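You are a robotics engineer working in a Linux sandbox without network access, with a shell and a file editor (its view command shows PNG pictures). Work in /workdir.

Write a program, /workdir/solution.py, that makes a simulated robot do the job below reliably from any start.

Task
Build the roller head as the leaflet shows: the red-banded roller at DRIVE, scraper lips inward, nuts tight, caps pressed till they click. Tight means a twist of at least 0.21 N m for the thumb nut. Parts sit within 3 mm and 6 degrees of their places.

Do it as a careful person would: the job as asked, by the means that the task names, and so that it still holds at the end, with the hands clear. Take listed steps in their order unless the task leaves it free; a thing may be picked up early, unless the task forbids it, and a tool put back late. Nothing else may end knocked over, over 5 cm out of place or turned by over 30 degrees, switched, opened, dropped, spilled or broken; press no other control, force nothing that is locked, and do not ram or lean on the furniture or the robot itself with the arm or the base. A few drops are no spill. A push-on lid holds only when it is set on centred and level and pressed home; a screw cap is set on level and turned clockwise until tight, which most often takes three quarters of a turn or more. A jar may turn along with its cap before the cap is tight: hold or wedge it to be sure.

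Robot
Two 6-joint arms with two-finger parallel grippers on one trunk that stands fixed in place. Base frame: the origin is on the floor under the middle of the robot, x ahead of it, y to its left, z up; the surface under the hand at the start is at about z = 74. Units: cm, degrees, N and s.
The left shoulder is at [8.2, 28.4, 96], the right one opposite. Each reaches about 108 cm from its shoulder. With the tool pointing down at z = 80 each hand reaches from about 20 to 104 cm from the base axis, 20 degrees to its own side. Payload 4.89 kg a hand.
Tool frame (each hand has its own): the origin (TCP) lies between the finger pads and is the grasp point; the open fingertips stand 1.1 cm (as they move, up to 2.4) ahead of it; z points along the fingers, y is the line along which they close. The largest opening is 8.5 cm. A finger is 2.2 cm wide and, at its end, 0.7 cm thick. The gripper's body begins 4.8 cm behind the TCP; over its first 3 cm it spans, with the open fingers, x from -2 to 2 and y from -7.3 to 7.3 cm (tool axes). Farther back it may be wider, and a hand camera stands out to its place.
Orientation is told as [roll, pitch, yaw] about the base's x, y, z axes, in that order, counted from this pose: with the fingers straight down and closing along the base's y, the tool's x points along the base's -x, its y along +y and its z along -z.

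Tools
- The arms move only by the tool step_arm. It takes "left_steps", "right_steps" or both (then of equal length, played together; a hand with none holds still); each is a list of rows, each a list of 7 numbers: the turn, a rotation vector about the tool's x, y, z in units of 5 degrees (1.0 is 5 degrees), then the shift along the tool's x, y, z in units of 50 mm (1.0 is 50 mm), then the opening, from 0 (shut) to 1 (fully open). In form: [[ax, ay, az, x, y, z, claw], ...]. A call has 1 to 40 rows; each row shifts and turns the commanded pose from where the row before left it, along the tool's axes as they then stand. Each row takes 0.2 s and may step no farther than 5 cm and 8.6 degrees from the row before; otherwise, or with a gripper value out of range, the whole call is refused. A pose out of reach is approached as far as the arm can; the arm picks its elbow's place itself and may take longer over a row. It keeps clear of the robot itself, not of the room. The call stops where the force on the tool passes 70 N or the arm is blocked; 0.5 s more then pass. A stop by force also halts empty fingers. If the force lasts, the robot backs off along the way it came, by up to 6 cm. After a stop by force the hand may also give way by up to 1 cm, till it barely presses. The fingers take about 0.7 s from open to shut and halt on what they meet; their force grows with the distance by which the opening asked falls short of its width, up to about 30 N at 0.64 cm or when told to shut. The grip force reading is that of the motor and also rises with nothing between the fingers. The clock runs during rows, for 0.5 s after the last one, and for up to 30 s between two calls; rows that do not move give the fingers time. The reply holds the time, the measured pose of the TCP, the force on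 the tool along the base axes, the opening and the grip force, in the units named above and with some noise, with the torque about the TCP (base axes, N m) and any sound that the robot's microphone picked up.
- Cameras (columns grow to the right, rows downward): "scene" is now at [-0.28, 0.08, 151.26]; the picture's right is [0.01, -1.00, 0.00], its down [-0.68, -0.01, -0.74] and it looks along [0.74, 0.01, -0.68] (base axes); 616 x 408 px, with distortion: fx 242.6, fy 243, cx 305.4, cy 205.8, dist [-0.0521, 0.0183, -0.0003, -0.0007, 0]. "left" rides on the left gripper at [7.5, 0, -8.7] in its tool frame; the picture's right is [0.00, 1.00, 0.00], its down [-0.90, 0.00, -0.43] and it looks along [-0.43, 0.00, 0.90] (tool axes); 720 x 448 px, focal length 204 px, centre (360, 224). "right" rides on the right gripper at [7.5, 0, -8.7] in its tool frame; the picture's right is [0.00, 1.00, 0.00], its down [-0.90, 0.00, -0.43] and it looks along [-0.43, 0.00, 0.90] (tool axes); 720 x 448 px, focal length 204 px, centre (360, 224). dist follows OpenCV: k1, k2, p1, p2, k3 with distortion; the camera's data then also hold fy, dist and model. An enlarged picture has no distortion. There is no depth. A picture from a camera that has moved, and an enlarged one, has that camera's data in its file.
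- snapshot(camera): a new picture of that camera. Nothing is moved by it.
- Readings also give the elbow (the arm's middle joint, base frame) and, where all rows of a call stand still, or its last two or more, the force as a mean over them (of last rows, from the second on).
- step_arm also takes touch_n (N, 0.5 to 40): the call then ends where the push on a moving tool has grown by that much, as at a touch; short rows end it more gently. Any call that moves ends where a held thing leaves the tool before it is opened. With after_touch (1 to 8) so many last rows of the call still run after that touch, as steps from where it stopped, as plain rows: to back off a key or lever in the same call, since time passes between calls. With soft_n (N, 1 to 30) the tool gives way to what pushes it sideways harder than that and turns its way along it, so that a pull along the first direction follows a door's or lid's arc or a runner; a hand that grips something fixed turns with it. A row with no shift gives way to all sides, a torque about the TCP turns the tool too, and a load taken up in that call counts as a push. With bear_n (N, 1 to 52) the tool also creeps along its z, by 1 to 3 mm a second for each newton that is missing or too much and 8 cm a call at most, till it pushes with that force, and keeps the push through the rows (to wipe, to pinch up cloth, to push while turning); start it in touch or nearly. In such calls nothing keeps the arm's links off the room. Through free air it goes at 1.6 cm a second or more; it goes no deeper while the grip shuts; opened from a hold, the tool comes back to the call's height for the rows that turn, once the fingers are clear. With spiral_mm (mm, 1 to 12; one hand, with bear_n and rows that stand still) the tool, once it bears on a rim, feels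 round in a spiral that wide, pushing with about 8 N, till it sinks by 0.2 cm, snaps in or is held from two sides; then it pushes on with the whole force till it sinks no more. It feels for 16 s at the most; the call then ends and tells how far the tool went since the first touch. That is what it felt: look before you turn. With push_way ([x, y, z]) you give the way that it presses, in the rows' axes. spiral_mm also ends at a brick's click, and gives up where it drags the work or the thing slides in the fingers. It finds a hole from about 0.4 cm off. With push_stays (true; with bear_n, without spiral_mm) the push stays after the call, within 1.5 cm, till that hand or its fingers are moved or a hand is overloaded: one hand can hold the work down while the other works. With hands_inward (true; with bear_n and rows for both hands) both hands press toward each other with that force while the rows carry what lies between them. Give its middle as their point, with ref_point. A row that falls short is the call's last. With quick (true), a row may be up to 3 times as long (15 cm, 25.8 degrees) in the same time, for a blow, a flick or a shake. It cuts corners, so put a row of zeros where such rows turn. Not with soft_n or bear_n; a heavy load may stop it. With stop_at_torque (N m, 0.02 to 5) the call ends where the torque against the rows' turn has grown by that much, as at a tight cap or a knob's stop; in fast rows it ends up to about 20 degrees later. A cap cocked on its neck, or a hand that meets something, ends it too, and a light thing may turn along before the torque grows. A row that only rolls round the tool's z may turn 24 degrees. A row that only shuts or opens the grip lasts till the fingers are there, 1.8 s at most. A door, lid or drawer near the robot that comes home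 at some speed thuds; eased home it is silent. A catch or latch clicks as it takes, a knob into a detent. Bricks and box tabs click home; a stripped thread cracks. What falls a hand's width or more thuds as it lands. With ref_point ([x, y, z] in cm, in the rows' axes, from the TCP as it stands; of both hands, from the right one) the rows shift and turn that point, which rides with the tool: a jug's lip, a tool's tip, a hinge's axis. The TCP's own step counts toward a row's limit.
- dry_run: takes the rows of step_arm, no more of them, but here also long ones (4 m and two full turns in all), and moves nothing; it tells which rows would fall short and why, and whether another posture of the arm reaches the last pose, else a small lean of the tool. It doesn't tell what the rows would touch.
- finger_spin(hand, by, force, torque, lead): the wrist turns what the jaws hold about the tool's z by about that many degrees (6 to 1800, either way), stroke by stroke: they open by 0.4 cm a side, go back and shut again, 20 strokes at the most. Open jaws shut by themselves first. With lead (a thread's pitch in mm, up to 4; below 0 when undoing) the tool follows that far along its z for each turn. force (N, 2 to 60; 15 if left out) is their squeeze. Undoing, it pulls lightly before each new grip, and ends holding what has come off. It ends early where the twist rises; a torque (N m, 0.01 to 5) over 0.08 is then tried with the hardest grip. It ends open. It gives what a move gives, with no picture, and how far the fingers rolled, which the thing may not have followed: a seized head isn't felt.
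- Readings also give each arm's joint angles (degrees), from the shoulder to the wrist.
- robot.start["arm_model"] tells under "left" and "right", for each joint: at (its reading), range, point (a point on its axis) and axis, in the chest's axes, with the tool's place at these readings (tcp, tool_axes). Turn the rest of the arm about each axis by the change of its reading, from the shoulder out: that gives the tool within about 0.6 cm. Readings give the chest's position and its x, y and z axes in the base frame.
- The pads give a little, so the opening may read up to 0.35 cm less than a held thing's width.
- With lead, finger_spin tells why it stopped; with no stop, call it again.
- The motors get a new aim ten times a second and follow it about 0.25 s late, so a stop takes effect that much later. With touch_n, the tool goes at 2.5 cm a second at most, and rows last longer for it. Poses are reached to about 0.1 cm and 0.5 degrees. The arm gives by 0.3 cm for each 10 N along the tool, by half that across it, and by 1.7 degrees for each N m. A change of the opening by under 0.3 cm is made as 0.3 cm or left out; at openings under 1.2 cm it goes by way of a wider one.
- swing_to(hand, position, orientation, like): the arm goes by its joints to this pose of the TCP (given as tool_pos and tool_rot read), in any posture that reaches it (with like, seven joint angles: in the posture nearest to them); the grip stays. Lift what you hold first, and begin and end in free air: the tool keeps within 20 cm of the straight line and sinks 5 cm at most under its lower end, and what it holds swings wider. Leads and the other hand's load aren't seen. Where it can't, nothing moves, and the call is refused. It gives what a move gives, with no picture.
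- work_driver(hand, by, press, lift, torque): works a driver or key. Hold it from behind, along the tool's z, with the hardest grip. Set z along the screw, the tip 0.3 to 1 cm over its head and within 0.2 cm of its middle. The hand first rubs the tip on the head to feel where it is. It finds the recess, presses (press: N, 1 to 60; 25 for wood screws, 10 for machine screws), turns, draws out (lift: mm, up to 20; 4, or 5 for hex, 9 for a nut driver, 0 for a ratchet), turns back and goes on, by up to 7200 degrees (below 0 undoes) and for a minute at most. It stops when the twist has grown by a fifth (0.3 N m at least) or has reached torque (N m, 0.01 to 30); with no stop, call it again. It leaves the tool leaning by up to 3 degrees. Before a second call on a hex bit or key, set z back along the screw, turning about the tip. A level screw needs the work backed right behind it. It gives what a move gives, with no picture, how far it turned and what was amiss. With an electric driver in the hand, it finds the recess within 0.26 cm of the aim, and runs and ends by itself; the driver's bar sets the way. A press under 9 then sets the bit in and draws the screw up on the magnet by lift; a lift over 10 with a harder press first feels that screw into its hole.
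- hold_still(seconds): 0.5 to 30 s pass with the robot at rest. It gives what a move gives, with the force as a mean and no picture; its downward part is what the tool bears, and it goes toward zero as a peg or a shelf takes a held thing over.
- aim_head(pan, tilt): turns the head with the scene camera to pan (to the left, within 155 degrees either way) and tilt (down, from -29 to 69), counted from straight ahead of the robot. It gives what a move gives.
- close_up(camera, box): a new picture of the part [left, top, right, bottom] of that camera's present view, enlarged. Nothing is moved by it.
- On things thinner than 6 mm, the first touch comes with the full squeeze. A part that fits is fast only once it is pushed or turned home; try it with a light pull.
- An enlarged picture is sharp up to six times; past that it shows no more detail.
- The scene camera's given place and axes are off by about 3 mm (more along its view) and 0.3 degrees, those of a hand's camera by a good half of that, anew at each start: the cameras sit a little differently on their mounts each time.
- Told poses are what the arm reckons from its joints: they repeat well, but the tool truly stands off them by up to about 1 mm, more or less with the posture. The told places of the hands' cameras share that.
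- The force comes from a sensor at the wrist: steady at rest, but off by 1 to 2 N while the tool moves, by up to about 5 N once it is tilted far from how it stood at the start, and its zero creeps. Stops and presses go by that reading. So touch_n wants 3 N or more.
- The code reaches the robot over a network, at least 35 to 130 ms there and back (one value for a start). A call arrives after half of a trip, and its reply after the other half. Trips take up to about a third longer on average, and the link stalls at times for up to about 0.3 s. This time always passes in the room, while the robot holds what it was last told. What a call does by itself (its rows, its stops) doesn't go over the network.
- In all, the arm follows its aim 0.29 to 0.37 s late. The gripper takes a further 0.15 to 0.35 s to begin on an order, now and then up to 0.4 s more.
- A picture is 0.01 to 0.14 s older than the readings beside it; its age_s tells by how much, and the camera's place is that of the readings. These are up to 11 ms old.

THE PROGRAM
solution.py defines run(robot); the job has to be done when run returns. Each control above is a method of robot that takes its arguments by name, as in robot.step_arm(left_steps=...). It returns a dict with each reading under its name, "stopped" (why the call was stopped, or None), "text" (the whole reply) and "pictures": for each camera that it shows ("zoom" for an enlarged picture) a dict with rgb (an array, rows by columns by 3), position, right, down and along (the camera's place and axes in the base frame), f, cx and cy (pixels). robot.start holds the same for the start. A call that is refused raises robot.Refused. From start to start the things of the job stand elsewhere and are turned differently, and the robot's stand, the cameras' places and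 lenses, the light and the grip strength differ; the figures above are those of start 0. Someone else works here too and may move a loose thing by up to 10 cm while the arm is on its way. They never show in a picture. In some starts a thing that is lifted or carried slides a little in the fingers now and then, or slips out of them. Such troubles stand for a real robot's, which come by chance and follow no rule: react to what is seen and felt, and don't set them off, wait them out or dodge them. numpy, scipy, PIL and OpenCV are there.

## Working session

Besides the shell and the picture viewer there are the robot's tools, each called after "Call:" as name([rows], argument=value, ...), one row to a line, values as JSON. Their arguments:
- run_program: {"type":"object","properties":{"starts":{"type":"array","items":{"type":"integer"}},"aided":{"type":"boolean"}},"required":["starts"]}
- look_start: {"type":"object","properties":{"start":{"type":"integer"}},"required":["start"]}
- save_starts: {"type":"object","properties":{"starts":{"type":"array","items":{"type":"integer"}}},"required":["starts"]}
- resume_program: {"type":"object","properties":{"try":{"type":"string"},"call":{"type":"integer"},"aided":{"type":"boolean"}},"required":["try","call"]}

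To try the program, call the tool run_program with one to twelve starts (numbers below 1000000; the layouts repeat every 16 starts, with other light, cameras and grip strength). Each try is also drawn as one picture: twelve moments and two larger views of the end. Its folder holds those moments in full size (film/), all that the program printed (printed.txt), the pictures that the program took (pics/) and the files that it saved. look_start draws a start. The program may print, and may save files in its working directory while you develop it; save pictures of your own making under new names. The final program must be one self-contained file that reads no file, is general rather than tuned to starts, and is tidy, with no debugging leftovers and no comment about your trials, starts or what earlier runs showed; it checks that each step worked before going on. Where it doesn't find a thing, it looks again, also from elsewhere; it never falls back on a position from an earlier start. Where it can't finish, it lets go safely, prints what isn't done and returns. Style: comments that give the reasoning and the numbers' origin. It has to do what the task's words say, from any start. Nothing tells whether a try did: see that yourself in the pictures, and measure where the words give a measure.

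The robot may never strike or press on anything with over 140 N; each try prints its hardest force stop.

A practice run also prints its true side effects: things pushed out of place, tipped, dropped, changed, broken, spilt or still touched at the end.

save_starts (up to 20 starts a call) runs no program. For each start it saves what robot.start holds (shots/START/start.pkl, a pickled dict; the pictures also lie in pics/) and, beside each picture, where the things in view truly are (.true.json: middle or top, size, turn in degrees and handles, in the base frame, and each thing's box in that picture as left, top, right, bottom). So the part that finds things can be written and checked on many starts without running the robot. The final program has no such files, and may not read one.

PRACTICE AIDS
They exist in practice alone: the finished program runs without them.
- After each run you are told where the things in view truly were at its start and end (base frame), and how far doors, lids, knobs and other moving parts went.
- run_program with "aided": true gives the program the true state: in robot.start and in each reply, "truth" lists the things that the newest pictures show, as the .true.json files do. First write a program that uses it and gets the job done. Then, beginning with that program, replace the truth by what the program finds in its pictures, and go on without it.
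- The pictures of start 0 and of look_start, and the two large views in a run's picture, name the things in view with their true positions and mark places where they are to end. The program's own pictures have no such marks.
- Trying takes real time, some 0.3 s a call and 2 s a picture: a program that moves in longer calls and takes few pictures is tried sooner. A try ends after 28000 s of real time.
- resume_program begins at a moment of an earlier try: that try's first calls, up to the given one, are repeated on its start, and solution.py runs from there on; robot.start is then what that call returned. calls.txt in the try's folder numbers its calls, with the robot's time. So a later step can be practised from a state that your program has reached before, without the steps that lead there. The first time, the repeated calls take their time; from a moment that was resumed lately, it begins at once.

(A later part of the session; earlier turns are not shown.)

```bash
cd /workdir; cat src/j_find.py src/i_head.py; cat dev/rec.py
```

```text
# ---------------------------------------------------------------------------
# Finding things: colour proposes places, and the edges of the models decide
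# ---------------------------------------------------------------------------

def ramp(value, none, full):
    return np.clip((value - none) / (full - none), 0, 1)


def tints(rgb):
    """For each colour of the kit, how well every pixel shows it (0 to 1).

    The light's colour cancels when all is taken relative to the wooden top.  The bounds
    enclose the values measured on each kind of part.
    """
    red, green, blue = cv2.split(np.log(cv2.GaussianBlur(rgb.astype(np.float32), (0, 0), 1) + 6))
    u, v, light = red - green, blue - green, green
    wood = (abs(u - 0.22) < 0.12) & (abs(v + 0.32) < 0.16) & (light > 4)
    usual = [np.median(value[wood]) for value in (u, v, light)] if wood.mean() > 0.02 else (0.21, -0.31, 5)
    u, v, light = u - np.float32(usual[0]), v - np.float32(usual[1]), light - np.float32(usual[2])
    grey = ramp(np.hypot(u + 0.2, v - 0.31), 0.2, 0.12)
    return {"wood": lambda: ramp(np.hypot(u, v), 0.16, 0.1),
            "purple": lambda: ramp(np.hypot(u + 0.09, v - 0.62), 0.2, 0.12),
            "white": lambda: grey * ramp(light, -0.7, -0.35),
            "grey": lambda: grey * ramp(light, 0.55, 0.2),
            "black": lambda: grey * ramp(light, 0.2, -0.2),
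            "bronze": lambda: ramp(v, -0.1, -0.22) * ramp(u, -0.45, -0.3),
            "cream": lambda: ramp(u + 0.4 * v, -0.02, -0.07) * ramp(np.hypot(u, v), 0.36, 0.28)
            * ramp(v, 0.28, 0.2),
            "blue": lambda: ramp(u, -0.25, -0.4) * ramp(v, 0.45, 0.6),
            "green": lambda: ramp(u, -0.4, -0.55) * ramp(v, 0.3, 0.15),
            "red": lambda: ramp(u, 0.3, 0.5) * ramp(v, -0.1, 0.05)}


def paint(mask, view, thing, value):
    """Fills a thing's silhouette."""
    for solid in thing.kind.shape.solids + thing.kind.shape.bulk:
        corners = np.concatenate([np.c_[solid.outline(), np.full(len(solid.outline()), z)]
                                  for z in (solid.low, solid.high)])
        pixels = np.clip(view.project(apply(thing.pose, corners)), -9000, 9000)
        cv2.fillConvexPoly(mask, cv2.convexHull(np.round(pixels).astype(np.int32)), value)


class Sighting(Thing):
    """A thing as one picture shows it.  score and colour are 0 to 1; worth ranks rivals."""

    def __init__(self, kind, guess, view, slack, belief):
        fit = Fit(kind.shape, guess, [view], slack, belief)
        if kind.twins and fit.score > 0.25:
            poses = [fit.pose] + [fit.pose @ twin for twin in kind.twins]
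            # A twin that would have to stand on its head in the table is no rival.
            floor = apply(fit.pose, kind.hull)[:, 2].min() - 1
            best = max((pose for pose in poses if apply(pose, kind.hull)[:, 2].min() > floor),
                       key=lambda pose: view.agreement(kind.shape, pose))
            if best is not fit.pose:
                fit = Fit(kind.shape, best, [view], 2 / view.scale(best[:3, 3]), belief)
        super().__init__(kind, fit.pose)
        self.score, self.share, self.information = fit.score, fit.share, fit.information
        self.worth, self.colour = view.agreement(kind.shape, fit.pose), 1.0

    def __repr__(self):  # DEV
        return f"{self.kind.name} {self.middle} tilt {self.tilt:.0f} yaw {bearing(self.pose[:3, 0]):.0f} score {self.score:.2f} share {self.share:.2f} colour {self.colour:.2f} worth {self.worth:.1f}"  # DEV


class Finder:
    """Looks for things in one picture."""

    def __init__(self, view, bench):
        self.view, self.bench, self.own = view, bench, list(view.blockers)
        self.tint = functools.lru_cache(None)(lambda colour, table=tints(view.rgb): table[colour]())
        green = cv2.GaussianBlur(view.rgb[..., 1].astype(np.float32), (0, 0), 1)
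        self.relief = cv2.morphologyEx(green, cv2.MORPH_GRADIENT, np.ones((5, 5))) / (green + 20)

    def piece(self, point, radius, without=(), scale=np.inf):
        """A piece of the picture that knows what may stand in the way of that point."""
        piece, sight = self.view.around(point, radius, scale), unit(point - self.view.eye)
        piece.blockers = self.own + [
            (thing.kind.shape, thing.pose) for thing in self.bench.things
            if thing not in without and thing.kind not in FIXTURES
            and np.linalg.norm(np.cross(thing.middle - point, sight)) < radius + thing.kind.radius]
        return piece

    def table_outline(self):
        """The corners of the large smooth stretches of wood."""
        smooth = np.uint8((self.tint("wood") > 0.5) & (self.relief < 0.16))
        _, labels, stats, _ = cv2.connectedComponentsWithStats(
            cv2.morphologyEx(smooth, cv2.MORPH_OPEN, np.ones((9, 9), np.uint8)))
        areas = stats[1:, cv2.CC_STAT_AREA]
        large = np.isin(labels, 1 + np.flatnonzero(areas > 0.1 * areas.sum()))
        hull = cv2.convexHull(cv2.findNonZero(np.uint8(large)))
        return self.view.at_height(hull[:, 0], self.bench.height)[:, :2].astype(np.float32)

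    def spots(self, kind, near=False):
        """Pixels at the middle of patches of a kind's colour that nothing known accounts for."""
        view, bench = self.view, self.bench
        free = np.zeros(view.rgb.shape[:2], np.uint8)
        top = np.concatenate([np.c_[bench.outline, np.full(len(bench.outline), bench.height + rise)]
                              for rise in (0, 1.5)])
        top = top[(top - view.eye) @ view.pose[:3, 2] > 0]
        cv2.fillConvexPoly(free, cv2.convexHull(np.clip(view.project(top), -9000, 9000).astype(np.int32)), 1)
        grounds = bench.all(*MATS) + (bench.ledges() if near and kind.colour not in ("white", "grey") else [])
        for thing in bench.things:
            if thing not in grounds:
                paint(free, view, thing, 0)
        patch = self.tint(kind.colour) * free
        if kind is GEAR:  # hardly paler than the wood, but toothed
            patch *= ramp(self.relief, 0.08, 0.2)
        size = kind.blob * view.scale(view.at_height(view.size / 2, bench.height))
        step = max(1, int(size / 8))
        patch = cv2.resize(patch, None, fx=1 / step, fy=1 / step, interpolation=cv2.INTER_AREA)
        inner, outer = (cv2.GaussianBlur(patch, (0, 0), width * size / step, borderType=cv2.BORDER_CONSTANT)
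                        for width in (0.3, 0.5 * kind.radius / kind.blob + 0.5))
        patch = inner - outer
        for _ in range(kind.count + 7):
            _, height, _, peak = cv2.minMaxLoc(patch)
            if height < 0.06:
                return
            yield (np.array(peak) + 0.5) * step
            cv2.circle(patch, peak, int((0.75 * size + 0.25 * size * kind.radius / kind.blob) / step), 0, -1)

    def rested(self, kind, rest, pixel):
        """The pose in which a thing, resting so, has its middle on a pixel."""
        pose = rest @ shift(-kind.middle)
        rise = -apply(pose, kind.hull)[:, 2].min()
        floor = self.bench.floor(kind, self.view.at_height(pixel, self.bench.height + MAT_TOP + rise))
        for ledge in self.bench.ledges()[::-1] if kind in PARTS else ():
            solid = ledge.kind.shape.solids[0]
            top = apply(ledge.pose, [[0, 0, solid.low], [0, 0, solid.high]])[:, 2].max()
            point = self.view.at_height(pixel, top + rise)
            if top + rise < self.view.eye[2] and solid.side_distance(apply(inverse(ledge.pose), point)[:2]) < 0:
                floor = top
        return shift(self.view.at_height(pixel, floor + rise)) @ pose

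    def match(self, kind, poses, window, without=()):
        """Slides each pose over the picture by up to window cm; the best place for each, best first."""
        point = np.mean([apply(pose, kind.middle) for pose in poses], 0)
        piece = self.piece(point, kind.radius + window, without, 30 / kind.radius)
        reach = int(window * piece.scale(point)) + 1
        gx, gy = piece.slopes(0)
        xx, xy, yy = (gx * gx).sum(-1), (gx * gy).sum(-1), (gy * gy).sum(-1)
        layers = []
        for angle in np.radians(np.arange(0, 180, 15)):
            across = xx * np.cos(angle) ** 2 + xy * np.sin(2 * angle) + yy * np.sin(angle) ** 2
            power = np.maximum(across - 4 * (xx + yy - across), 0).astype(np.float32)
            layers.append(cv2.blur(cv2.dilate(power / (power + 3), np.ones((2, 2))), (2, 2), anchor=(0, 0)))
        grid = np.stack(np.meshgrid(*map(np.arange, piece.size)), -1)
        layers.append(sample(self.tint(kind.colour), self.view.project(piece.eye + piece.rays(grid)))[..., 0])
        windows = np.lib.stride_tricks.sliding_window_view(
            np.pad(layers, ((0, 0), (reach, reach), (reach, reach))), (2 * reach + 1,) * 2, (1, 2))
        found = []
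        for pose in poses:
            _, pixels, normals, share = piece.outline(kind.shape, pose, 150)
            if share < 0.3 or len(pixels) < 15:
                continue
            bins = np.round(np.degrees(np.arctan2(normals[:, 1], normals[:, 0])) / 15).astype(int) % 12
            edges = windows[(bins, *np.round(pixels).astype(int).T[::-1])].mean(0)
            core = np.clip(np.round(piece.project(apply(pose, kind.core))), 0, piece.size - 1).astype(int)
            scores = edges * (0.4 + windows[(-1, *core.T[::-1])].mean(0))
            middle, best = apply(pose, kind.middle), cv2.minMaxLoc(scores)
            moved = piece.at_height(piece.project(middle) + best[3] - reach, middle[2])
            found.append((best[1], shift(moved - middle) @ pose))
        return [pose for _, pose in sorted(found, key=lambda pair: -pair[0])]

    def sight(self, kind, pose, without=(), near=False):
        """Fits a thing.  It is taken to rest flat on its floor unless the picture says otherwise."""
        # The mats' edges are rounded, and show as lines only in a coarse picture.
        piece = self.piece(apply(pose, kind.middle), kind.radius + 1, without, 5 if kind in MATS else np.inf)
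        slack = 0.06 * kind.radius + 0.05
        resting, leaning = stiffness([1.5, 1.5, 0.06], [0.3, 0.3, 8]), stiffness([1.5, 1.5, 0.5 if near else 0.1], 8)
        seen = Sighting(kind, pose, piece, slack, leaning if kind in PARTS else resting)
        if kind in PARTS and seen.score > 0.25:
            axis = seen.pose[:3, 2]
            flat = turn_onto(axis, axis * [0, 0, 1] if abs(axis[2]) > 0.7 else axis * [1, 1, 0]) @ seen.pose
            flat = self.rested(kind, placed(flat, 0), self.view.project(seen.middle))
            rival = Sighting(kind, flat, piece, slack / 2, resting)
            seen = rival if rival.worth > seen.worth - 0.1 * abs(seen.worth) else seen
        core = apply(seen.pose, kind.core)
        core = core[piece.shows(core)] if piece.shows(core).sum() > 5 else core
        seen.colour = sample(self.tint(kind.colour), self.view.project(core)).mean()
        if kind in (DRIVE, IDLE):
            bands = apply(seen.pose, np.concatenate([2.5 * circle(36) + z * Z for z in (2.3, 9.9)]))
            facing = (np.tile(circle(36), (2, 1)) @ seen.pose[:3, :3].T * unit(piece.eye - bands)).sum(1)
            bands = bands[(facing > 0.3) & piece.shows(bands)]
            if len(bands) > 5:
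                red = sample(self.tint("red"), self.view.project(bands)).mean()
                LOG("     red", kind.name, round(red, 2), round(seen.score, 2))
                seen.colour *= (red > 0.15) == (kind is DRIVE)
        return seen

    def best_at(self, kind, pixel, window, without=(), near=False, first=()):
        """The best account of a kind of thing about a pixel, in any resting pose."""
        poses = self.match(kind, [*first, *(self.rested(kind, rest, pixel) for rest in kind.rests)],
                           window, without)
        chosen = []
        # A shape looks a little different where it has slid to, so the best are slid again.
        for pose in poses and self.match(kind, poses[:10], window / 2, without):
            if len(chosen) < 3 and all(angle_between(pose[:3, 2], other[:3, 2]) > 40
                                       or kind.radius > 4 and gap(pose, other)[1] > 25 for other in chosen):
                chosen.append(pose)
        return max((self.sight(kind, pose, without, near) for pose in chosen),
                   key=lambda seen: seen.worth, default=None)

    def search(self, kind, near=False):
        """Adds the missing things of a kind to the bench."""
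        missing = kind.count - len(self.bench.all(kind))
        found = []
        for spot in self.spots(kind, near) if missing > 0 else ():
            seen = self.best_at(kind, spot, 0.6 * kind.blob + 0.2 * kind.radius, near=near)
            LOG("   ", seen)
            if seen and self.credible(seen):
                found.append(seen)
        for seen in sorted(found, key=lambda seen: -seen.worth):
            if len(self.bench.all(kind)) < kind.count and self.credible(seen):
                self.bench.things.append(Thing(kind, seen.pose, near and kind in PARTS))

    def search_mats(self):
        """The two mats differ only in their holders, so they are told apart as a pair."""
        table = [[self.best_at(kind, spot, 12) for kind in MATS]
                 for spot in itertools.islice(self.spots(MATS[0]), 2)]
        LOG("   ", *[seen for row in table for seen in row])
        pairs = [[seen for seen in (row[column] for row, column in zip(table, order)) if seen and seen.colour > 0.3]
                 for order in ((0, 1), (1, 0))]
        for seen in max(pairs, key=lambda pair: (len(pair), sum(seen.worth for seen in pair))):
            self.bench.things.append(Thing(seen.kind, seen.pose))

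    def credible(self, seen, without=()):
        core = points_as_balls(apply(seen.pose, seen.kind.core))
        others = [thing for thing in self.bench.things if thing not in without and thing.kind not in FIXTURES]
        clash = any((thing.gaps(core[:, None]) < 0.3 * (thing not in self.bench.ledges())).mean() > 0.35 for thing in others)
        # The leaflet shows pictures of the parts, and nothing of the kit lies behind it.
        printed = any(leaflet.kind.shape.hides(apply(inverse(leaflet.pose), seen.middle[None]),
                                               apply(inverse(leaflet.pose), self.view.eye))[0]
                      for leaflet in self.bench.all(LEAFLET))
        return (seen.score > 0.42 and seen.colour > 0.3 and seen.share > 0.3 and not clash
                and not printed and self.bench.inside(seen.middle) > -1)

    def sees(self, thing):
        piece = self.piece(thing.middle, thing.kind.radius + 1, [thing])
        return piece.outline(thing.kind.shape, thing.pose, 100)[3] > 0.6 and piece.scale(thing.middle) > 9

    def review(self, thing, near):
        """Corrects a thing's pose, or strikes it off if it is not where it should show."""
        kind, alone = thing.kind, [thing]
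        seen = self.sight(kind, thing.pose, alone, near)
        if not (thing.inspected and self.credible(seen, alone)):
            other = self.best_at(kind, self.view.project(thing.middle), 1.5, alone, near, [thing.pose])
            seen = other if other and other.worth > seen.worth else seen
        LOG("    review", seen, "moved", seen.middle - thing.middle)
        if not self.credible(seen, alone):
            self.bench.things.remove(thing)
        elif near or not thing.inspected or np.linalg.norm(seen.middle - thing.middle) > 1.5:
            thing.pose, thing.inspected = seen.pose, near

    def review_frame(self):
        """Follows the frame, and all that is built on it, if it has been pushed elsewhere."""
        bench, frame = self.bench, self.bench.frame
        seen = self.sight(FRAME, frame.pose, [frame])
        LOG("    frame", seen, seen.middle - frame.middle)
        if not frame.inspected or seen.score < 0.42 or gap(seen.pose, frame.pose)[0] > 1.5:
            whole = [frame] + [thing for thing in bench.things if thing.built]
            seen = self.best_at(FRAME, self.view.project(frame.middle), 12, whole, first=[frame.pose])
            if seen and seen.score > 0.3:
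                bench.move_frame(min(seen.pose @ spins(360, 180), key=lambda pose: gap(pose, frame.pose)[1]))
                frame.inspected = False

    def update(self, near):
        """Brings the loose parts on the bench into line with this picture."""
        for kind in PARTS:
            for thing in self.bench.all(kind):
                if thing.loose and self.sees(thing):
                    self.review(thing, near)
        for kind in (FRAME, *PARTS):
            self.search(kind, near)


class Head:
    """The head camera.  It sees the whole table, but places things only to about 1 cm."""

    FOCAL = 1400.0  # about six times the widest lens, the most that is still sharp

    def __init__(self, link):
        self.link, self.error = link, np.eye(4)
        link.call("aim_head", pan=0.0, tilt=42.0)
        self.picture = link.call("snapshot", camera="scene")["pictures"]["scene"]
        self.told = np.eye(4)
        self.told[:3] = np.array([self.picture[key] for key in ("right", "down", "along", "position")]).T

    def look(self, points):
        """One sharp picture of these points, put together from close-ups."""
        whole, size = self.picture, np.array(self.picture["rgb"].shape[1::-1])
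        pose = self.error @ self.told
        pixels = View(whole["rgb"], pose, self.FOCAL, (0, 0)).project(points)
        low, span = np.floor(pixels.min(0)), np.ptp(pixels, axis=0).astype(int)
        counts = np.ceil(span / (0.9 * size)).astype(int)
        matrix = np.array([[whole["f"], 0, whole["cx"]], [0, whole.get("fy", whole["f"]), whole["cy"]],
                           [0, 0, 1]])
        canvas, cover = np.zeros((*span[::-1], 3), np.float32), np.zeros(span[::-1], np.float32)
        gains = []
        for cell in itertools.product(*map(range, counts)):
            middle = low + span * (np.array(cell) + 0.5) / counts
            rays = np.c_[(middle + [[-0.5], [0.5]] * size) / self.FOCAL, [1, 1]]
            box = cv2.projectPoints(rays, np.zeros(3), np.zeros(3), matrix, whole.get("dist"))[0][:, 0]
            box += np.maximum(-box[0], 0) - np.maximum(box[1] - size, 0)
            tile = self.link.call("close_up", camera="scene", box=box.ravel().tolist())["pictures"]["zoom"]
            zoom = self.FOCAL / tile["f"]
            warp = np.c_[zoom * np.eye(2), -low - zoom * (np.array([tile["cx"], tile["cy"]]) - 0.5)]
            rgb = cv2.warpAffine(tile["rgb"].astype(np.float32), warp, span, borderMode=cv2.BORDER_REPLICATE)
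            weight = cv2.warpAffine(np.outer(*map(np.hanning, tile["rgb"].shape[:2])).astype(np.float32), warp, span)
            # Each close-up has its own exposure: match it to what it overlaps.
            both = (weight > 1e-4) & (cover > 1e-4) & (rgb[..., 1] > 50) & (rgb[..., 1] < 210)
            gains.append(np.median(canvas[both][:, 1] / cover[both] / rgb[both][:, 1]) if both.any() else 1)
            canvas += rgb * (gains[-1] * weight)[..., None]
            cover += weight
        return View(canvas / np.maximum(cover, 1e-12)[..., None] / np.mean(gains), pose, self.FOCAL, -low)




# ==== development wrapper: records every call for offline replay ====
import pickle as _pk, time as _tm, traceback as _tb, builtins as _bi, os as _os, glob as _gl
class _Rec:
    def __init__(s, robot):
        s._r = robot; s.start = robot.start; s.Refused = robot.Refused; s.f = open('rec.pkl', 'wb'); s.n = 0; s.t = 0
        s._put('start', {}, robot.start)
    def _put(s, name, kw, r):
        q = dict(r); q['pictures'] = {k: {**p, 'rgb': cv2.imencode('.jpg', p['rgb'][..., ::-1], [1, 97])[1]} for k, p in r.get('pictures', {}).items()}
        _pk.dump((name, kw, q, s.n), s.f); s.f.flush()
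    def __getattr__(s, name):
        def f(**kw):
            s.n += 1
            r = getattr(s._r, name)(**kw); s._put(name, kw, r); s.t = r.get('t', s.t); return r
        return f
_log = None; _rec = None
def LOG(*a):
    print(f"[{_rec.n} t{_rec.t:.0f} c{_tm.process_time():.0f}]", *a, file=_log, flush=True)
_KINDS = {k.name: k for k in (*FIXTURES, FRAME, *PARTS)}
class _P(_pk.Pickler):
    def persistent_id(s, o):
        if isinstance(o, Kind): return 'kind:' + o.name
        if isinstance(o, _Rec): return 'robot'
        if isinstance(o, type) and globals().get(o.__name__) is o and o.__module__ == Fitter.__module__: return 'class:' + o.__name__
class _U(_pk.Unpickler):
    def persistent_load(s, i):
        return _rec if i == 'robot' else _KINDS[i[5:]] if i.startswith('kind:') else globals()[i[6:]]
def CHECKPOINT(fitter):
    _os.makedirs('ck', exist_ok=True)
    with open(f'ck/{_rec.n}.pkl', 'wb') as f: _P(f).dump((fitter, _rec.start))
    LOG('CHECKPOINT')
def RESUMED():
    """The fitter of the checkpoint whose readings match robot.start, or None."""
    if _rec.start['t'] == 0: return None
    run, n = open('/workdir/dev/resume.txt').read().split()
    fitter, _rec.start = _U(open(_gl.glob(f'/workdir/runs/{run}*/ck/{n}.pkl')[0], 'rb')).load()
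    _rec.n = int(n); LOG('resumed', run, n, fitter.link.reply['t'], _rec._r.start['t'], [gap(tool_pose(_rec._r.start, a.hand), a.pose) for a in fitter.arms])
    return fitter
_main = run
def run(robot):
    global _log, _rec
    np.set_printoptions(precision=2, suppress=True, linewidth=200)
    _log = open('log.txt', 'w'); _rec = _Rec(robot)
    try: _main(_rec)
    except Exception:
        LOG(_tb.format_exc()); print('CRASH', _tb.format_exc()[-300:])
    LOG('end')
```

```bash
cd /workdir; cat src/b_kin.py src/d_parts.py src/f_body.py
```

```text
# ---------------------------------------------------------------------------
# Arm kinematics
# ---------------------------------------------------------------------------

class Linkage:
    """Closed-form kinematics of one arm, with the lengths read from the robot's arm model.

    Joint 1 swings a vertical plane, joints 2 to 4 bend in it, 5 and 6 aim and roll the tool.
    """

    def __init__(self, hand, start):
        model = start["arm_model"][hand]
        points = np.array(model["point"]) + start["chest position"]
        tcp = np.array(model["tcp"]) + start["chest position"]
        across = unit(model["axis"][1])
        self.side = 1.0 if hand == "left" else -1.0
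        self.base = points[0]

        def in_plane(a, b):
            return np.linalg.norm(np.cross(b - a, across))

        self.upper = in_plane(points[1], points[3])
        self.fore = in_plane(points[3], points[4])
        self.offset = (points[5] - self.base) @ across
        self.wrist = np.linalg.norm(points[6] - points[5] - ((points[6] - points[5]) @ unit(
            model["axis"][6])) * unit(model["axis"][6]))
        self.tool = abs((tcp - points[5]) @ unit(model["axis"][6]))
        self.limits = np.array(model["range"])[[0, 1, 3, 4, 5, 6]]

    def joints(self, poses):
        """Joint angles for an array of tool poses; nan where the arm is too short."""
        poses = np.asarray(poses)
        along, closing = poses[..., :3, 2], poses[..., :3, 1]
        centre = poses[..., :3, 3] - self.tool * along - self.base
        with np.errstate(invalid="ignore"):
            swing = np.arctan2(centre[..., 1], centre[..., 0]) - np.arcsin(
                self.offset / np.hypot(centre[..., 0], centre[..., 1]))
            out = np.stack([np.cos(swing), np.sin(swing), 0 * swing], -1)
            across = np.cross(Z, out)
            fifth = unit(np.cross(along, across))
            wrist = centre - self.wrist * fifth
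            r, h = (wrist * out).sum(-1), wrist[..., 2]
            elbow = np.arccos((r * r + h * h - self.upper ** 2 - self.fore ** 2)
                              / (2 * self.upper * self.fore))
        lift = np.arctan2(r, h) - np.arctan2(self.fore * np.sin(elbow),
                                             self.upper + self.fore * np.cos(elbow))
        pitch = lift + elbow + np.arctan2(fifth[..., 2], (fifth * out).sum(-1))
        yaw = np.arccos(np.clip(-self.side * (along * across).sum(-1), -1, 1))
        roll = np.arctan2((closing * fifth).sum(-1), (closing * np.cross(fifth, along)).sum(-1))
        return np.degrees(np.stack([-self.side * swing, lift, elbow, pitch, yaw,
                                    -self.side * roll], -1))

    def frames(self, joints):
        """Tool poses, and the elbow and the three wrist points, for an array of joint angles."""
        swing, lift, elbow, pitch, yaw, roll = np.moveaxis(np.radians(joints), -1, 0)[..., None]
        swing, roll = -self.side * swing, -self.side * roll
        out = np.cos(swing) * X + np.sin(swing) * Y
        across = np.cross(Z, out)
        knee = self.base + self.upper * (np.sin(lift) * out + np.cos(lift) * Z)
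        first = knee + self.fore * (np.sin(lift + elbow) * out + np.cos(lift + elbow) * Z)
        second = first + self.offset * across
        rise = pitch - lift - elbow
        fifth = np.cos(rise) * out + np.sin(rise) * Z
        third = second + self.wrist * fifth
        along = np.sin(yaw) * np.cross(across, fifth) - self.side * np.cos(yaw) * across
        closing = np.sin(roll) * fifth + np.cos(roll) * np.cross(fifth, along)
        poses = np.zeros(along.shape[:-1] + (4, 4))
        poses[..., :3, :] = np.stack([np.cross(closing, along), closing, along,
                                      third + self.tool * along], -1)
        poses[..., 3, 3] = 1
        return poses, np.stack([knee, first, second, third], -2)

    def usable(self, joints):
        """Inside the limits, and clear of the stretched elbow and the aligned wrist."""
        inside = ((joints > self.limits[:, 0] + 4) & (joints < self.limits[:, 1] - 4)).all(-1)
        return inside & (joints[..., 2] > 14) & (abs(joints[..., 4] - 90) < 68)


# ---------------------------------------------------------------------------
# The kit.  Sizes were measured by fitting these models to close-up pictures.
# Every part's z points up as built, from its underside.  The frame's x points toward DRIVE.
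# ---------------------------------------------------------------------------

AXLE, POST = 2.6, 8.0  # distance of the roller axes and of the posts from the frame's middle
BASE_TOP, SHOULDER, STUD_TOP = 2.2, 12.1, 14.6
PLATE_TOP = SHOULDER + 1.0
ROLLER_FOOT = BASE_TOP + 0.8 - 1.6  # the barrel rests on the bush's flange
SQUARE_FOOT = 12.6  # on a roller, where the square for the gears begins
TOOTH = 360 / 16
PITCH = 0.125  # of the M8 studs
MAT_TOP = 0.8


def toothed(count, flank):
    """The outline of a wheel whose tooth has these (radius, half width) pairs."""
    half = [(np.sqrt(radius ** 2 - width ** 2), width, 0) for radius, width in flank]
    tooth = [(x, -y, 0) for x, y, _ in half] + half[::-1]
    return np.concatenate([apply(turn(Z, 360 * i / count), tooth)[:, :2] for i in range(count)])


def frame_shape():
    shape = Shape(0.15)
    shape.prism(rectangle(20, 9), 1.0, BASE_TOP)
    shape.solids.append(Prism(rectangle(19, 8), 0, 1.0))
    for end in (1, -1):
        shape.ring(0.97, BASE_TOP, 1, end * AXLE)
        shape.prism(rectangle(1.2, 1.2, end * POST), BASE_TOP, SHOULDER)
        shape.drum(0.38, SHOULDER, STUD_TOP, end * POST, bevel=(None, 0.1))
    return shape


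def bush_shape():
    shape = Shape(0.07)
    shape.drum(0.9, 0, 1.0, bevel=(0.1, None))
    shape.drum(1.3, 1.0, 1.8, bevel=(0, 0.04))
    shape.ring(0.75, 1.8, 1)
    shape.bore(0.62, 1.67, 1, 1.8)
    shape.bore(0.62, 0.12, -1, 0)
    return shape


def roller_shape(square_top, banded):
    shape = Shape(0.1)
    shape.drum(0.6, 0, 1.6, bevel=(0.1, None))
    shape.drum(2.5, 1.6, 10.6, bevel=(0.1, 0.1))
    shape.drum(0.6, 10.6, SQUARE_FOOT, bevel=(None, 0.09))
    shape.prism(rectangle(0.83, 0.83), SQUARE_FOOT, square_top)
    shape.drum(0.3, square_top, square_top + 1, bevel=(None, 0.07))
    for z in (2.1, 2.5, 9.7, 10.1) if banded else ():
        shape.ring(2.5, z, 0)
    return shape


def scraper_shape():
    """The lip points along x; the two ends are alike."""
    shape = Shape(0.12)
    body, lip = rectangle(2, 2), np.array([[1, -0.5], [2.76, -0.09], [2.76, 0.09], [1, 0.5]])
    shape.prism(np.concatenate([body[:4], lip]), 0, 9.6, solid=False)
    shape.solids += [Prism(body, 0, 9.6), Prism(lip, 0, 9.6)]
    shape.loop(rectangle(1.25, 1.25), 0, -1)
    shape.loop(rectangle(1.25, 1.25), 9.6, 1)
    return shape


def plate_shape():
    shape = Shape(0.12)
    shape.prism(rectangle(19.4, 5.4), 0, 1.0)
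    for end, (z, facing) in itertools.product((1, -1), ((0, -1), (1.0, 1))):
        shape.ring(0.99, z, facing, end * AXLE)
        shape.ring(0.52, z, facing, end * POST)
    return shape


def nut_shape():
    shape = Shape(0.07)
    shape.drum(0.85, 0, 0.4, bevel=(0, None))
    shape.drum(1.4, 0.4, 1.6, bevel=(0.1, 0.1))
    shape.ring(0.46, 1.6, 1)
    shape.ring(0.46, 0, -1)
    return shape


def wheel_shape(outline, thickness, hub, bevel):
    """A gear or the sprocket: a toothed disc, a hub on top and a square bore."""
    shape = Shape(0.08)
    shape.loop(outline, thickness, 1)
    shape.loop(outline, 0, -1)
    radii = np.linalg.norm(outline, axis=1)
    shape.solids.append(Drum(radii.min(), 0, thickness))
    shape.bulk.append(Drum(radii.max(), 0, thickness))
    shape.drum(hub, thickness, 1.4, bevel=(None, bevel))
    shape.loop(rectangle(0.86, 0.86), 1.4, 1)
    shape.loop(rectangle(0.86, 0.86), 0, -1)
    return shape


def cap_shape():
    shape = Shape(0.06)
    shape.drum(0.9, 0, 1.4, bevel=(0, 0.2))
    shape.ring(0.44, 0, -1)
    shape.bore(0.32, 0.12, -1, 0)
    return shape


def mat_shape(for_rollers):
    """Either mat, x pointing away from the robot, with the holders that stand up from it."""
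    shape = Shape(0.3)
    shape.loop(rectangle(26.1, 25.2), MAT_TOP - 0.1, 1)  # its edges are rounded
    shape.solids.append(Prism(rectangle(26.1, 25.2), 0, MAT_TOP))
    for end in (1, -1):
        if for_rollers:
            shape.drum(1.64, MAT_TOP, 2.6, 8.35, 5.2 * end, bevel=(None, 0))
            shape.prism(rectangle(1.07, 1.07, -1.55, 1.3 + 5.4 * end), MAT_TOP, 2.8)
        else:
            shape.prism(rectangle(7.4, 0.7, 8.1, 5.2 * end), MAT_TOP, MAT_TOP + 1.0)
    return shape


def leaflet_shape():
    """An A3 sheet.  x runs up it, from the middle of the part that shows against the table."""
    shape = Shape(0.4)
    shape.loop(rectangle(29.7, 42, 7), 0, 1)
    shape.solids.append(Prism(rectangle(29.7, 42, 7), -0.4, 0))
    return shape


def spins(span, step):
    return [turn(Z, angle) for angle in np.arange(np.ceil(span / step - 1e-6)) * step]


def lying(*rolls):
    """On its side, pointing any way, after each of these turns about its own axis."""
    return [spin @ turn(Y, 90) @ turn(Z, roll) for spin in spins(360, 12) for roll in rolls]


def over(height):
    """The turn that stands a thing of this height on its head, in the same place."""
    return turn_about(Z * height / 2, X, 180)


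class Kind:
    """A sort of thing.

    colour, blob   its tint, and the width (cm) of the patch that it makes in a picture
    count          how many there are
    rests          the orientations in which it can lie on a level top
    twins          moves after which it looks nearly the same, to be told apart by small edges
    same           moves after which it is the same
    """

    def __init__(self, name, shape, colour, blob, count, rests, twins=(), same=(np.eye(4),)):
        self.name, self.shape, self.colour, self.blob, self.count = name, shape, colour, blob, count
        self.rests, self.twins, self.same = rests, list(twins), np.array(same)
        self.hull, self.skin = shape.corners(), shape.skin()
        low, high = self.hull.min(0), self.hull.max(0)
        grid = np.stack(np.meshgrid(*np.linspace(low, high, 23)[1::2].T), -1).reshape(-1, 3)
        inside = grid[shape.distance(grid) < 0]
        self.middle = Z * inside[:, 2].mean()
        self.core = inside[np.linspace(0, len(inside) - 1, 37).astype(int)]
        self.radius = np.linalg.norm(self.hull - self.middle, axis=1).max()


def either_way(rests):
    return rests + [rest @ turn(X, 180) for rest in rests]


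def round_kind(name, shape, colour, blob, count):
    return Kind(name, shape, colour, blob, count, either_way([np.eye(4)]) + lying(0)[::2],
                [over(shape.corners()[:, 2].max())], spins(360, 15))


def roller_kind(name, square_top, banded):
    return Kind(name, roller_shape(square_top, banded), "white", 5, 1, [np.eye(4)] + lying(0),
                spins(90, 10)[1:] + [over(12.2)], spins(360, 15))


def wheel_kind(name, teeth, flank, sizes, colour, count):
    pitch = 360 / teeth
    return Kind(name, wheel_shape(toothed(teeth, flank), *sizes), colour, 4, count,
                either_way(spins(pitch, pitch / 4)), spins(90 if teeth == 16 else 360, pitch)[1:],
                spins(360, 90))


ASKEW = [turn(Z, angle) for angle in range(-30, 31, 6)]  # mats and leaflet face the robot
ROLLER_MAT = Kind("roller mat", mat_shape(True), "purple", 20, 1, ASKEW)
PLATE_MAT = Kind("plate mat", mat_shape(False), "purple", 20, 1, ASKEW)
LEAFLET = Kind("leaflet", leaflet_shape(), "white", 25, 1, [spin @ turn(Y, -60) for spin in ASKEW])
FRAME = Kind("frame", frame_shape(), "white", 9, 1, spins(180, 10))
PLATE = Kind("plate", plate_shape(), "white", 5, 1, spins(180, 8),
             same=[spin @ flip for spin in spins(360, 180) for flip in (np.eye(4), over(1.0))])
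DRIVE = roller_kind("drive roller", 15.4, True)
IDLE = roller_kind("idle roller", 14.0, False)
SCRAPER = Kind("scraper", scraper_shape(), "blue", 3, 2, spins(360, 20) + lying(90, 180),
               spins(360, 90)[1:], [np.eye(4), over(9.6)])
GEAR = wheel_kind("gear", 16, [(2.2, 0.27), (2.6, 0.2), (2.9, 0.095)], (1.0, 1.3, 0), "cream", 2)
SPROCKET = wheel_kind("sprocket", 13, [(1.75, 0.31), (2.2, 0.09)], (0.4, 1.2, 0.06), "grey", 1)
BUSH = round_kind("bush", bush_shape(), "bronze", 2.2, 4)
NUT = round_kind("nut", nut_shape(), "black", 2.4, 2)
RED_CAP = round_kind("red cap", cap_shape(), "red", 1.6, 1)
GREEN_CAP = round_kind("green cap", cap_shape(), "green", 1.6, 1)
CAPS = (RED_CAP, GREEN_CAP)
MATS = (ROLLER_MAT, PLATE_MAT)
FIXTURES = (*MATS, LEAFLET)
PARTS = (PLATE, DRIVE, IDLE, SCRAPER, GEAR, SPROCKET, BUSH, NUT, RED_CAP, GREEN_CAP)  # large first


# ---------------------------------------------------------------------------
# The robot's own body.  The finger linkage was measured in pictures of the gripper.
# ---------------------------------------------------------------------------

FULL_OPENING = 8.5
PAD = 1.1  # half the width of a finger
LENS = shift(7.5, 0, -8.7) @ turn(Y, -25.5) @ turn(Z, 90)  # the hand camera in the tool's axes
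SIDEWAYS = turn(X + Y + Z, 120)  # for outlines drawn in the tool's y and z


def fingertip(opening):
    """How far the tips stand ahead of the TCP: the fingers swing on 5.75 cm links."""
    return np.sqrt(5.75 ** 2 - (opening / 2 - 0.57) ** 2) - 3.3


def finger_links(opening):
    """One finger's links as (end, end, half width, half thickness), the ends in y and z."""
    y, tip, shut = opening / 2, fingertip(opening), 1 - opening / FULL_OPENING
    inner, outer = (y + 0.75, tip - 4.45), (y + 2.55, tip - 5.1)
    knuckle = (6.2 - 0.7 * shut, 2.4 * shut - 8.7)
    return [(inner, (1.3, -7.75), 1.95, 0.65), (inner, outer, 1.35, 0.75),
            (outer, knuckle, 1.35, 0.8), (knuckle, (3.1, -8.4), 1.35, 0.9)]


@functools.lru_cache(maxsize=None)
def hand_balls(opening):
    """Balls (x, y, z, radius) that fill the hand.  The pads are bare points, to be exact."""
    finger = [(x, opening / 2 + side * (0.75 + 0.19 * back), fingertip(opening) - back, 0)
              for back in (0, 0.6, 1.3, 2.1, 2.9, 3.7) for side in (0, 1)
              for x in np.linspace(-PAD, PAD, 4 if back < 1 else 3)]
    for a, b, half, radius in finger_links(opening):
        finger += [(x, *point, radius) for point in np.linspace(a, b, 4)
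                   for x in (radius - half, half - radius)]
    body = [(x, y, -7.9, 1.7) for x in (-2, 0, 2) for y in (-2, 0, 2)]
    body += [(0, 0, z, 4.6) for z in (-11.5, -14.5, -18)]
    body += [(-4.6, y, z, 2.0) for y in (-1.2, 1.2) for z in (-9.4, -12)]
    body += [(8.7, 0, -10.1, 2.5), (5.8, 0, -11, 2.2)]  # the camera and its bracket
    return np.concatenate([finger, np.array(finger) * [1, -1, 1, 1], body])


@functools.lru_cache(maxsize=None)
def finger_shape(opening):
    """Both fingers as they block the hand camera's sight, drawn 2 mm larger, in SIDEWAYS axes."""
    y, tip = opening / 2, fingertip(opening)
    pieces = [([(y - 0.12, tip + 0.2), (y - 0.12, tip - 4.4), (y + 1.8, tip - 4.4),
                (y + 0.95, tip + 0.2)], PAD), (rectangle(4, 6, 2, -9.2), 3.0)]
    for a, b, half, radius in finger_links(opening):
        along = unit(np.subtract(b, a)) * (radius + 0.1)
        across = along @ [[0, 1], [-1, 0]]
        pieces.append(([a - along - across, b + along - across, b + along + across,
                        a - along + across], half))
    shape = Shape()
    for corners, half in pieces:
        for outline in (np.array(corners), np.array(corners)[::-1] * [-1, 1]):
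            shape.solids.append(Prism(outline, -half - 0.2, half + 0.2))
    return shape


def points_as_balls(points):
    return np.c_[points, np.zeros(len(points))]


def carried(poses, balls):
    """Balls at each of several poses: an array of poses by balls by 4."""
    out = np.empty((len(poses), balls.shape[-2], 4), np.float32)
    out[..., :3] = balls[..., :3] @ poses[:, :3, :3].transpose(0, 2, 1) + poses[:, None, :3, 3]
    out[..., 3] = balls[..., 3]
    return out


def arm_balls(linkage, joints):
    """Balls along the forearm and round the three wrist housings, for an array of postures."""
    mix = np.array([[0.45, 0.55, 0, 0], [0.3, 0.7, 0, 0], [0.15, 0.85, 0, 0], [0, 1, 0, 0],
                    [0, 0.5, 0.5, 0], [0, 0, 1, 0], [0, 0, 0.5, 0.5], [0, 0, 0, 1]])
    centres = mix @ linkage.frames(joints)[1]
    radii = np.broadcast_to([5.5, 5.5, 5.5, 7.2, 5.5, 7.2, 5.5, 7.2], centres.shape[:-1])
    return np.concatenate([centres, radii[..., None]], -1).astype(np.float32)
```

```bash
cd /workdir; grep -h -e MOVE -e TROUBLE -e tight -e STROKES -e SEARCH -e ' seat ' runs/018_start32/log.txt | sed -E 's/ c[0-9]+\]/]/; s/ +/ /g' | cut -c1-160 | head -90
```

```text
[33 t70] MOVE bush left bush at the IDLE end 1.1 lean 0
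[53 t107] SEARCH 0
[59 t114] seat bush at the IDLE end [ 0.09 -0. 0.09] True
[60 t116] MOVE bush left bush at the DRIVE end 1.0 lean 0
[85 t154] seat bush at the DRIVE end [ 0.3 0.21 -0.87] True
[89 t163] MOVE drive roller left drive roller at the DRIVE end 1.2 lean 20
[111 t196] seat drive roller at the DRIVE end [ 0.1 -0.27 0.29] True
[115 t206] MOVE idle roller left idle roller at the IDLE end 0.3 lean 0
[141 t248] seat idle roller at the IDLE end [ 0.25 0.03 -0.35] True
[142 t249] MOVE scraper left scraper at the IDLE end 0.6 lean 0
[166 t294] seat scraper at the IDLE end [-0.18 -0.85 -0.83] True
[167 t295] MOVE scraper left scraper at the DRIVE end 4.1 lean 20
[191 t346] seat scraper at the DRIVE end [-0.12 -0.29 -0.81] True
[196 t362] MOVE plate right plate 1.8 lean 20
[210 t385] TROUBLE the plate slipped out of the fingers
[224 t406] TROUBLE no way to take the plate
[238 t427] MOVE plate right plate 3.0 lean 11
[242 t433] MOVE plate right plate 4.0 lean 12
[254 t449] TROUBLE the plate has shifted in the fingers
[276 t484] MOVE plate right plate 3.4 lean 13
[287 t500] TROUBLE the plate has shifted in the fingers
[310 t537] MOVE plate right plate 1.7 lean 12
[335 t578] seat plate [0.77 0.49 0.58] True
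[336 t579] MOVE bush left bush at the IDLE end 1.3 lean 0
[358 t619] SEARCH 0
[364 t627] seat bush at the IDLE end [-0.1 -0.1 0.56] True
[365 t628] MOVE bush left bush at the DRIVE end 2.3 lean 10
[388 t666] seat bush at the DRIVE end [-0.15 0.4 0.65] True
[389 t668] MOVE nut left nut at the IDLE end 1.1 lean 10
[416 t708] seat nut at the IDLE end [-0.04 0.92 8.76] False
[417 t709] STROKES left 0.0 0.0 [152 -88]
[502 t932] TROUBLE the robot refused a call (row 1 steps farther than a row can; nothing moved)
[513 t945] STROKES left 0.0 0.0 [152 -88]
[539 t984] tight [np.float64(0.2900850267650372), np.float64(0.3000642856886067), np.float64(0.3400526590870899)] 0.13907429557028195
[540 t985] MOVE nut right nut at the DRIVE end 0.8 lean 0
[567 t1030] seat nut at the DRIVE end [-0.04 -0.17 8.7 ] False
[568 t1032] STROKES right 0.0 0.029999999999999957 [184 -56]
[685 t1297] tight [np.float64(0.3200384407484413), np.float64(0.3300304996631166), np.float64(0.37005494099487746)] 0.10233368072975679
[686 t1298] MOVE gear left gear at the IDLE end 1.0 lean 0
[709 t1339] seat gear at the IDLE end [ 0.07 -0.23 -1.2 ] True
[710 t1341] MOVE gear right gear at the DRIVE end 3.1 lean 10
[740 t1394] seat gear at the DRIVE end [-0.2 0.1 -0.31] True
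[741 t1395] MOVE sprocket right sprocket at the DRIVE end 1.2 lean 10
[765 t1435] seat sprocket at the DRIVE end [-0.33 0.2 -0. ] True
[766 t1436] MOVE red cap right red cap at the DRIVE end 1.8 lean 10
[789 t1470] seat red cap at the DRIVE end [-0.28 0.22 2.19] False
[797 t1484] seat red cap at the DRIVE end [0.03 0.2 1.19] True
[801 t1491] MOVE green cap left green cap at the IDLE end 1.9 lean 10
[815 t1519] TROUBLE the green cap has shifted in the fingers
[838 t1559] MOVE green cap left green cap at the IDLE end 1.9 lean 10
[862 t1597] TROUBLE the robot refused a call (row 1 steps farther than a row can; nothing moved)
[863 t1601] TROUBLE the green cap sits badly in the fingers
[864 t1606] TROUBLE the green cap sits badly in the fingers
[865 t1611] TROUBLE the green cap sits badly in the fingers
[866 t1617] TROUBLE the green cap sits badly in the fingers
[867 t1623] TROUBLE the green cap sits badly in the fingers
[868 t1630] TROUBLE the green cap sits badly in the fingers
[868 t1630] TROUBLE the green cap sits badly in the fingers
[868 t1630] TROUBLE the green cap sits badly in the fingers
[868 t1630] TROUBLE the green cap sits badly in the fingers
[868 t1630] TROUBLE the green cap sits badly in the fingers
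[868 t1630] TROUBLE the green cap sits badly in the fingers
[868 t1630] TROUBLE the green cap sits badly in the fingers
[868 t1630] TROUBLE the green cap sits badly in the fingers
[868 t1630] TROUBLE the green cap sits badly in the fingers
```

```bash
cd /workdir; cat dev/env.py; for s in 33 36 46; do echo == $s; grep -h -e TROUBLE -e tight -e STROKES -e twists -e SEARCH runs/018_start$s/log.txt | sed -E 's/ c[0-9]+\]/]/; s/ +/ /g' | cut -c1-160 | head -32; done
```

```text
import glob,pickle,json,sys,time,os
import numpy as np
np.set_printoptions(precision=2, suppress=True, linewidth=200)
def LOG(*a): print(*a)
for _f in sorted(glob.glob('/workdir/src/*.py')): exec(compile(open(_f).read(),_f,'exec'))
def records(d):
    if not os.path.isdir(d): d=sorted(glob.glob(f'/workdir/runs/{d}*'))[-1]
    f=open(d+'/rec.pkl','rb')
    while True:
        try: yield pickle.load(f)[:3]
        except (EOFError,pickle.UnpicklingError): return
def decoded(r): return {**r,'pictures':{k:{**p,'rgb':cv2.imdecode(p['rgb'],1)[...,::-1].copy()} for k,p in r['pictures'].items()}}
def overlay(v,things,k=1,gamma=1,col=(0,0,255)):
    im=cv2.resize(np.uint8(255*(v.rgb[...,::-1]/255)**gamma),None,fx=k,fy=k,interpolation=cv2.INTER_CUBIC)
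    for shape,pose in things:
        for p in v.outline(shape,pose,600)[1]: cv2.circle(im,tuple(np.round(((p+.5)*k-.5)*8).astype(int)),5,col,-1,cv2.LINE_AA,3)
    return im
def grid(ims,cols,out='dev/a.png',size=None):
    w,h=size or (max(i.shape[1] for i in ims),max(i.shape[0] for i in ims)); o=[]
    for i in ims:
        k=min(w/i.shape[1],h/i.shape[0]); i=cv2.resize(i,None,fx=k,fy=k,interpolation=cv2.INTER_AREA if k<1 else cv2.INTER_CUBIC)[:h,:w]
        c=np.zeros((h,w,3),np.uint8); c[:i.shape[0],:i.shape[1]]=i; o.append(c)
    while len(o)%cols: o.append(o[0]*0)
    cv2.imwrite(out,np.vstack([np.hstack(o[i:i+cols]) for i in range(0,len(o),cols)]))
def loadviews(d):
    T,S=pickle.load(open(sorted(glob.glob(f'/workdir/runs/{d}*'))[-1]+'/views.pkl','rb'))
    for e in S:
        e['view']=View(cv2.imdecode(e['png'],1),e['pose'],e['f'],e['c'],[(finger_shape(8.5),e['tool']@SIDEWAYS)] if 'tool' in e else [])
    return T,S
KINDS={'roller head frame':FRAME,'bronze bush':BUSH,'idle roller':IDLE,'drive roller':DRIVE,'roller scraper':SCRAPER,'bearing plate':PLATE,'thumb nut':NUT,'nylon gear':GEAR,'chain sprocket':SPROCKET,'green shaft cap':GREEN_CAP,'red shaft cap':RED_CAP}
def truepose(t):
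    k=KINDS[t['name']]; R=turn(Z,t['yaw']); c=(k.hull.min(0)+k.hull.max(0))/2
    return shift(t['centre'])@R@shift(-c)
BYNAME={k.name:k for k in (*FIXTURES,FRAME,*PARTS)}
class FakeLink:
    def __init__(s,start): s.robot=s; s.start=start; s.reply=dict(start)
def loadbench(n):
    o,T,_=pickle.load(open(f'/workdir/dev/benches/{n}.pkl','rb')); b=Bench(); b.outline=o; b.things=[Thing(BYNAME[k],p,True) for k,p,_ in T]
    link=FakeLink(pickle.load(open(f'/workdir/shots/{n}/start.pkl','rb')))
    return b,[Arm(link,h,b) for h in HANDS]

def pics(d,first,last=None):
    if not os.path.isdir(d): d=sorted(glob.glob(f'/workdir/runs/{d}*'))[-1]
    f=open(d+'/rec.pkl','rb'); out=[]
    while True:
        try: name,kw,r,n=pickle.load(f)
        except (EOFError,pickle.UnpicklingError): return out
        if (n in first if last is None else first<=n<=last):
            for k,p in r['pictures'].items():
                if k=='zoom' or name!='close_up' and last is None:
                    im=cv2.imdecode(p['rgb'],1); cv2.putText(im,f'{n} {k}',(5,22),0,.8,(0,255,255),2); out.append(im)
== 33
[80 t147] SEARCH 0
[132 t236] TROUBLE no free way for the arm
[341 t615] STROKES right 0.0 0.029999999999999957 [184 -56]
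[440 t848] twists [0. 0. 0.12 0.1 0.13 0.22 0.2 0.22 0.23 0.3 0.26 0.33 0.35]
[443 t852] tight [np.float64(0.3000362515438026), np.float64(0.33018274286294585), np.float64(0.35009952868341027)] 0.0520303266937816
[469 t892] STROKES right 9.999999999999975 0.029999999999999957 [104 -48]
[519 t996] tight [0, 0] 0.29059219698962124
[519 t996] TROUBLE the nut at the IDLE end is not tight
[530 t1008] STROKES right 9.999999999999975 0.029999999999999957 [104 -48]
[582 t1117] tight [0, 0] 0.19210046002399395
[582 t1117] TROUBLE the nut at the IDLE end is not tight
[593 t1129] STROKES right 9.999999999999975 0.029999999999999957 [104 -48]
[648 t1232] twists [0. 0. 0.07 0.07 0.11 0.13 0.12 0.14 0.19 0.17 0.21 0.22 0.34]
[651 t1236] tight [np.float64(0.21108765799367576), np.float64(0.22098685026825104), np.float64(0.34396270276247853)] 0.010873518068848398
[651 t1236] TROUBLE the nut at the IDLE end is not tight
[662 t1248] STROKES right 9.999999999999975 0.029999999999999957 [104 -48]
[688 t1287] twists [ 0. 0. 0.06 0. -0. 0.16 0.21 0.17 0.22 0.21 0.33 0.4 ]
[691 t1291] tight [np.float64(0.21853940617939333), np.float64(0.3294221216217804), np.float64(0.4007790711294179)] 0.06681780561429207
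== 36
[52 t96] SEARCH 0
[77 t130] SEARCH 0
[258 t449] SEARCH 0
[295 t508] STROKES right 0.0 0.0 [184 -56]
[396 t744] twists [ 0.05 0.07 -0.01 0.06 0.08 0.04 0.09 0.09 0.11 0.16 0.17 0.18 0.19]
[416 t771] twists [0.23 0.23 0.15 0.18 0.11 0.13 0.16 0.12 0.13 0.09 0.05 0.04 0.06]
[436 t798] twists [0.25 0.26 0.2 0.22 0.18 0.2 0.17 0.18 0.16 0.13 0.09 0.04 0.02]
[456 t825] twists [0.31 0.26 0.28 0.25 0.21 0.15 0.21 0.2 0.17 0.18 0.11 0.15 0.06]
[459 t830] tight [np.float64(0.2599841180469672), np.float64(0.2800034940899402), np.float64(0.30998391309408085)] -0.0054880774690815315
[485 t869] STROKES right 9.999999999999975 0.059999999999999984 [ 72 -32]
[571 t1022] tight [0, 0] 0.18822274092738667
[571 t1022] TROUBLE the nut at the DRIVE end is not tight
[582 t1034] STROKES right 9.999999999999975 0.059999999999999984 [ 72 -32]
[670 t1191] tight [0, 0] -0.14225832894447876
[670 t1191] TROUBLE the nut at the DRIVE end is not tight
[681 t1203] STROKES right 9.999999999999975 0.059999999999999984 [ 72 -32]
[726 t1274] twists [ 0. 0. -0.02 0.08 0.15 0.17 0.17 0.22 0.22 0.23 0.26 0.36]
[729 t1279] tight [np.float64(0.22984164990220404), np.float64(0.2611620880744935), np.float64(0.3613438003954244)] 0.07306633465414336
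[733 t1285] TROUBLE no free way for the arm
[845 t1451] SEARCH 0
== 46
[237 t419] SEARCH 0
[282 t500] TROUBLE the frame has moved
[393 t706] STROKES right 0.0 0.0 [192 -48]
[476 t913] TROUBLE the robot refused a call (row 1 steps farther than a row can; nothing moved)
[487 t925] STROKES left 0.0 0.0 [144 -96]
[515 t967] twists [0.07 0.14 0.15 0.19 0.13 0.23 0.16 0.21 0.24 0.26 0.34 0.3 0.28]
[535 t993] twists [0.22 0.19 0.19 0.17 0.07 0.12 0.07 0.07 0.03 0.01 0.23 0.27 0.36]
[538 t998] tight [np.float64(0.29953046563397706), np.float64(0.339418540536536), np.float64(0.36015647091472275)] -0.060001305109366854
[569 t1050] STROKES right 19.999999999999993 0.059999999999999984 [ 80 -24]
[649 t1192] tight [0, 0] -0.03185755617737129
[649 t1192] TROUBLE the nut at the IDLE end is not tight
[663 t1214] TROUBLE the frame is not where the head saw it
[675 t1231] TROUBLE no free way for the arm
[687 t1249] TROUBLE the frame is not where the head saw it
[699 t1267] TROUBLE the frame is not where the head saw it
[711 t1284] TROUBLE the frame is not where the head saw it
```

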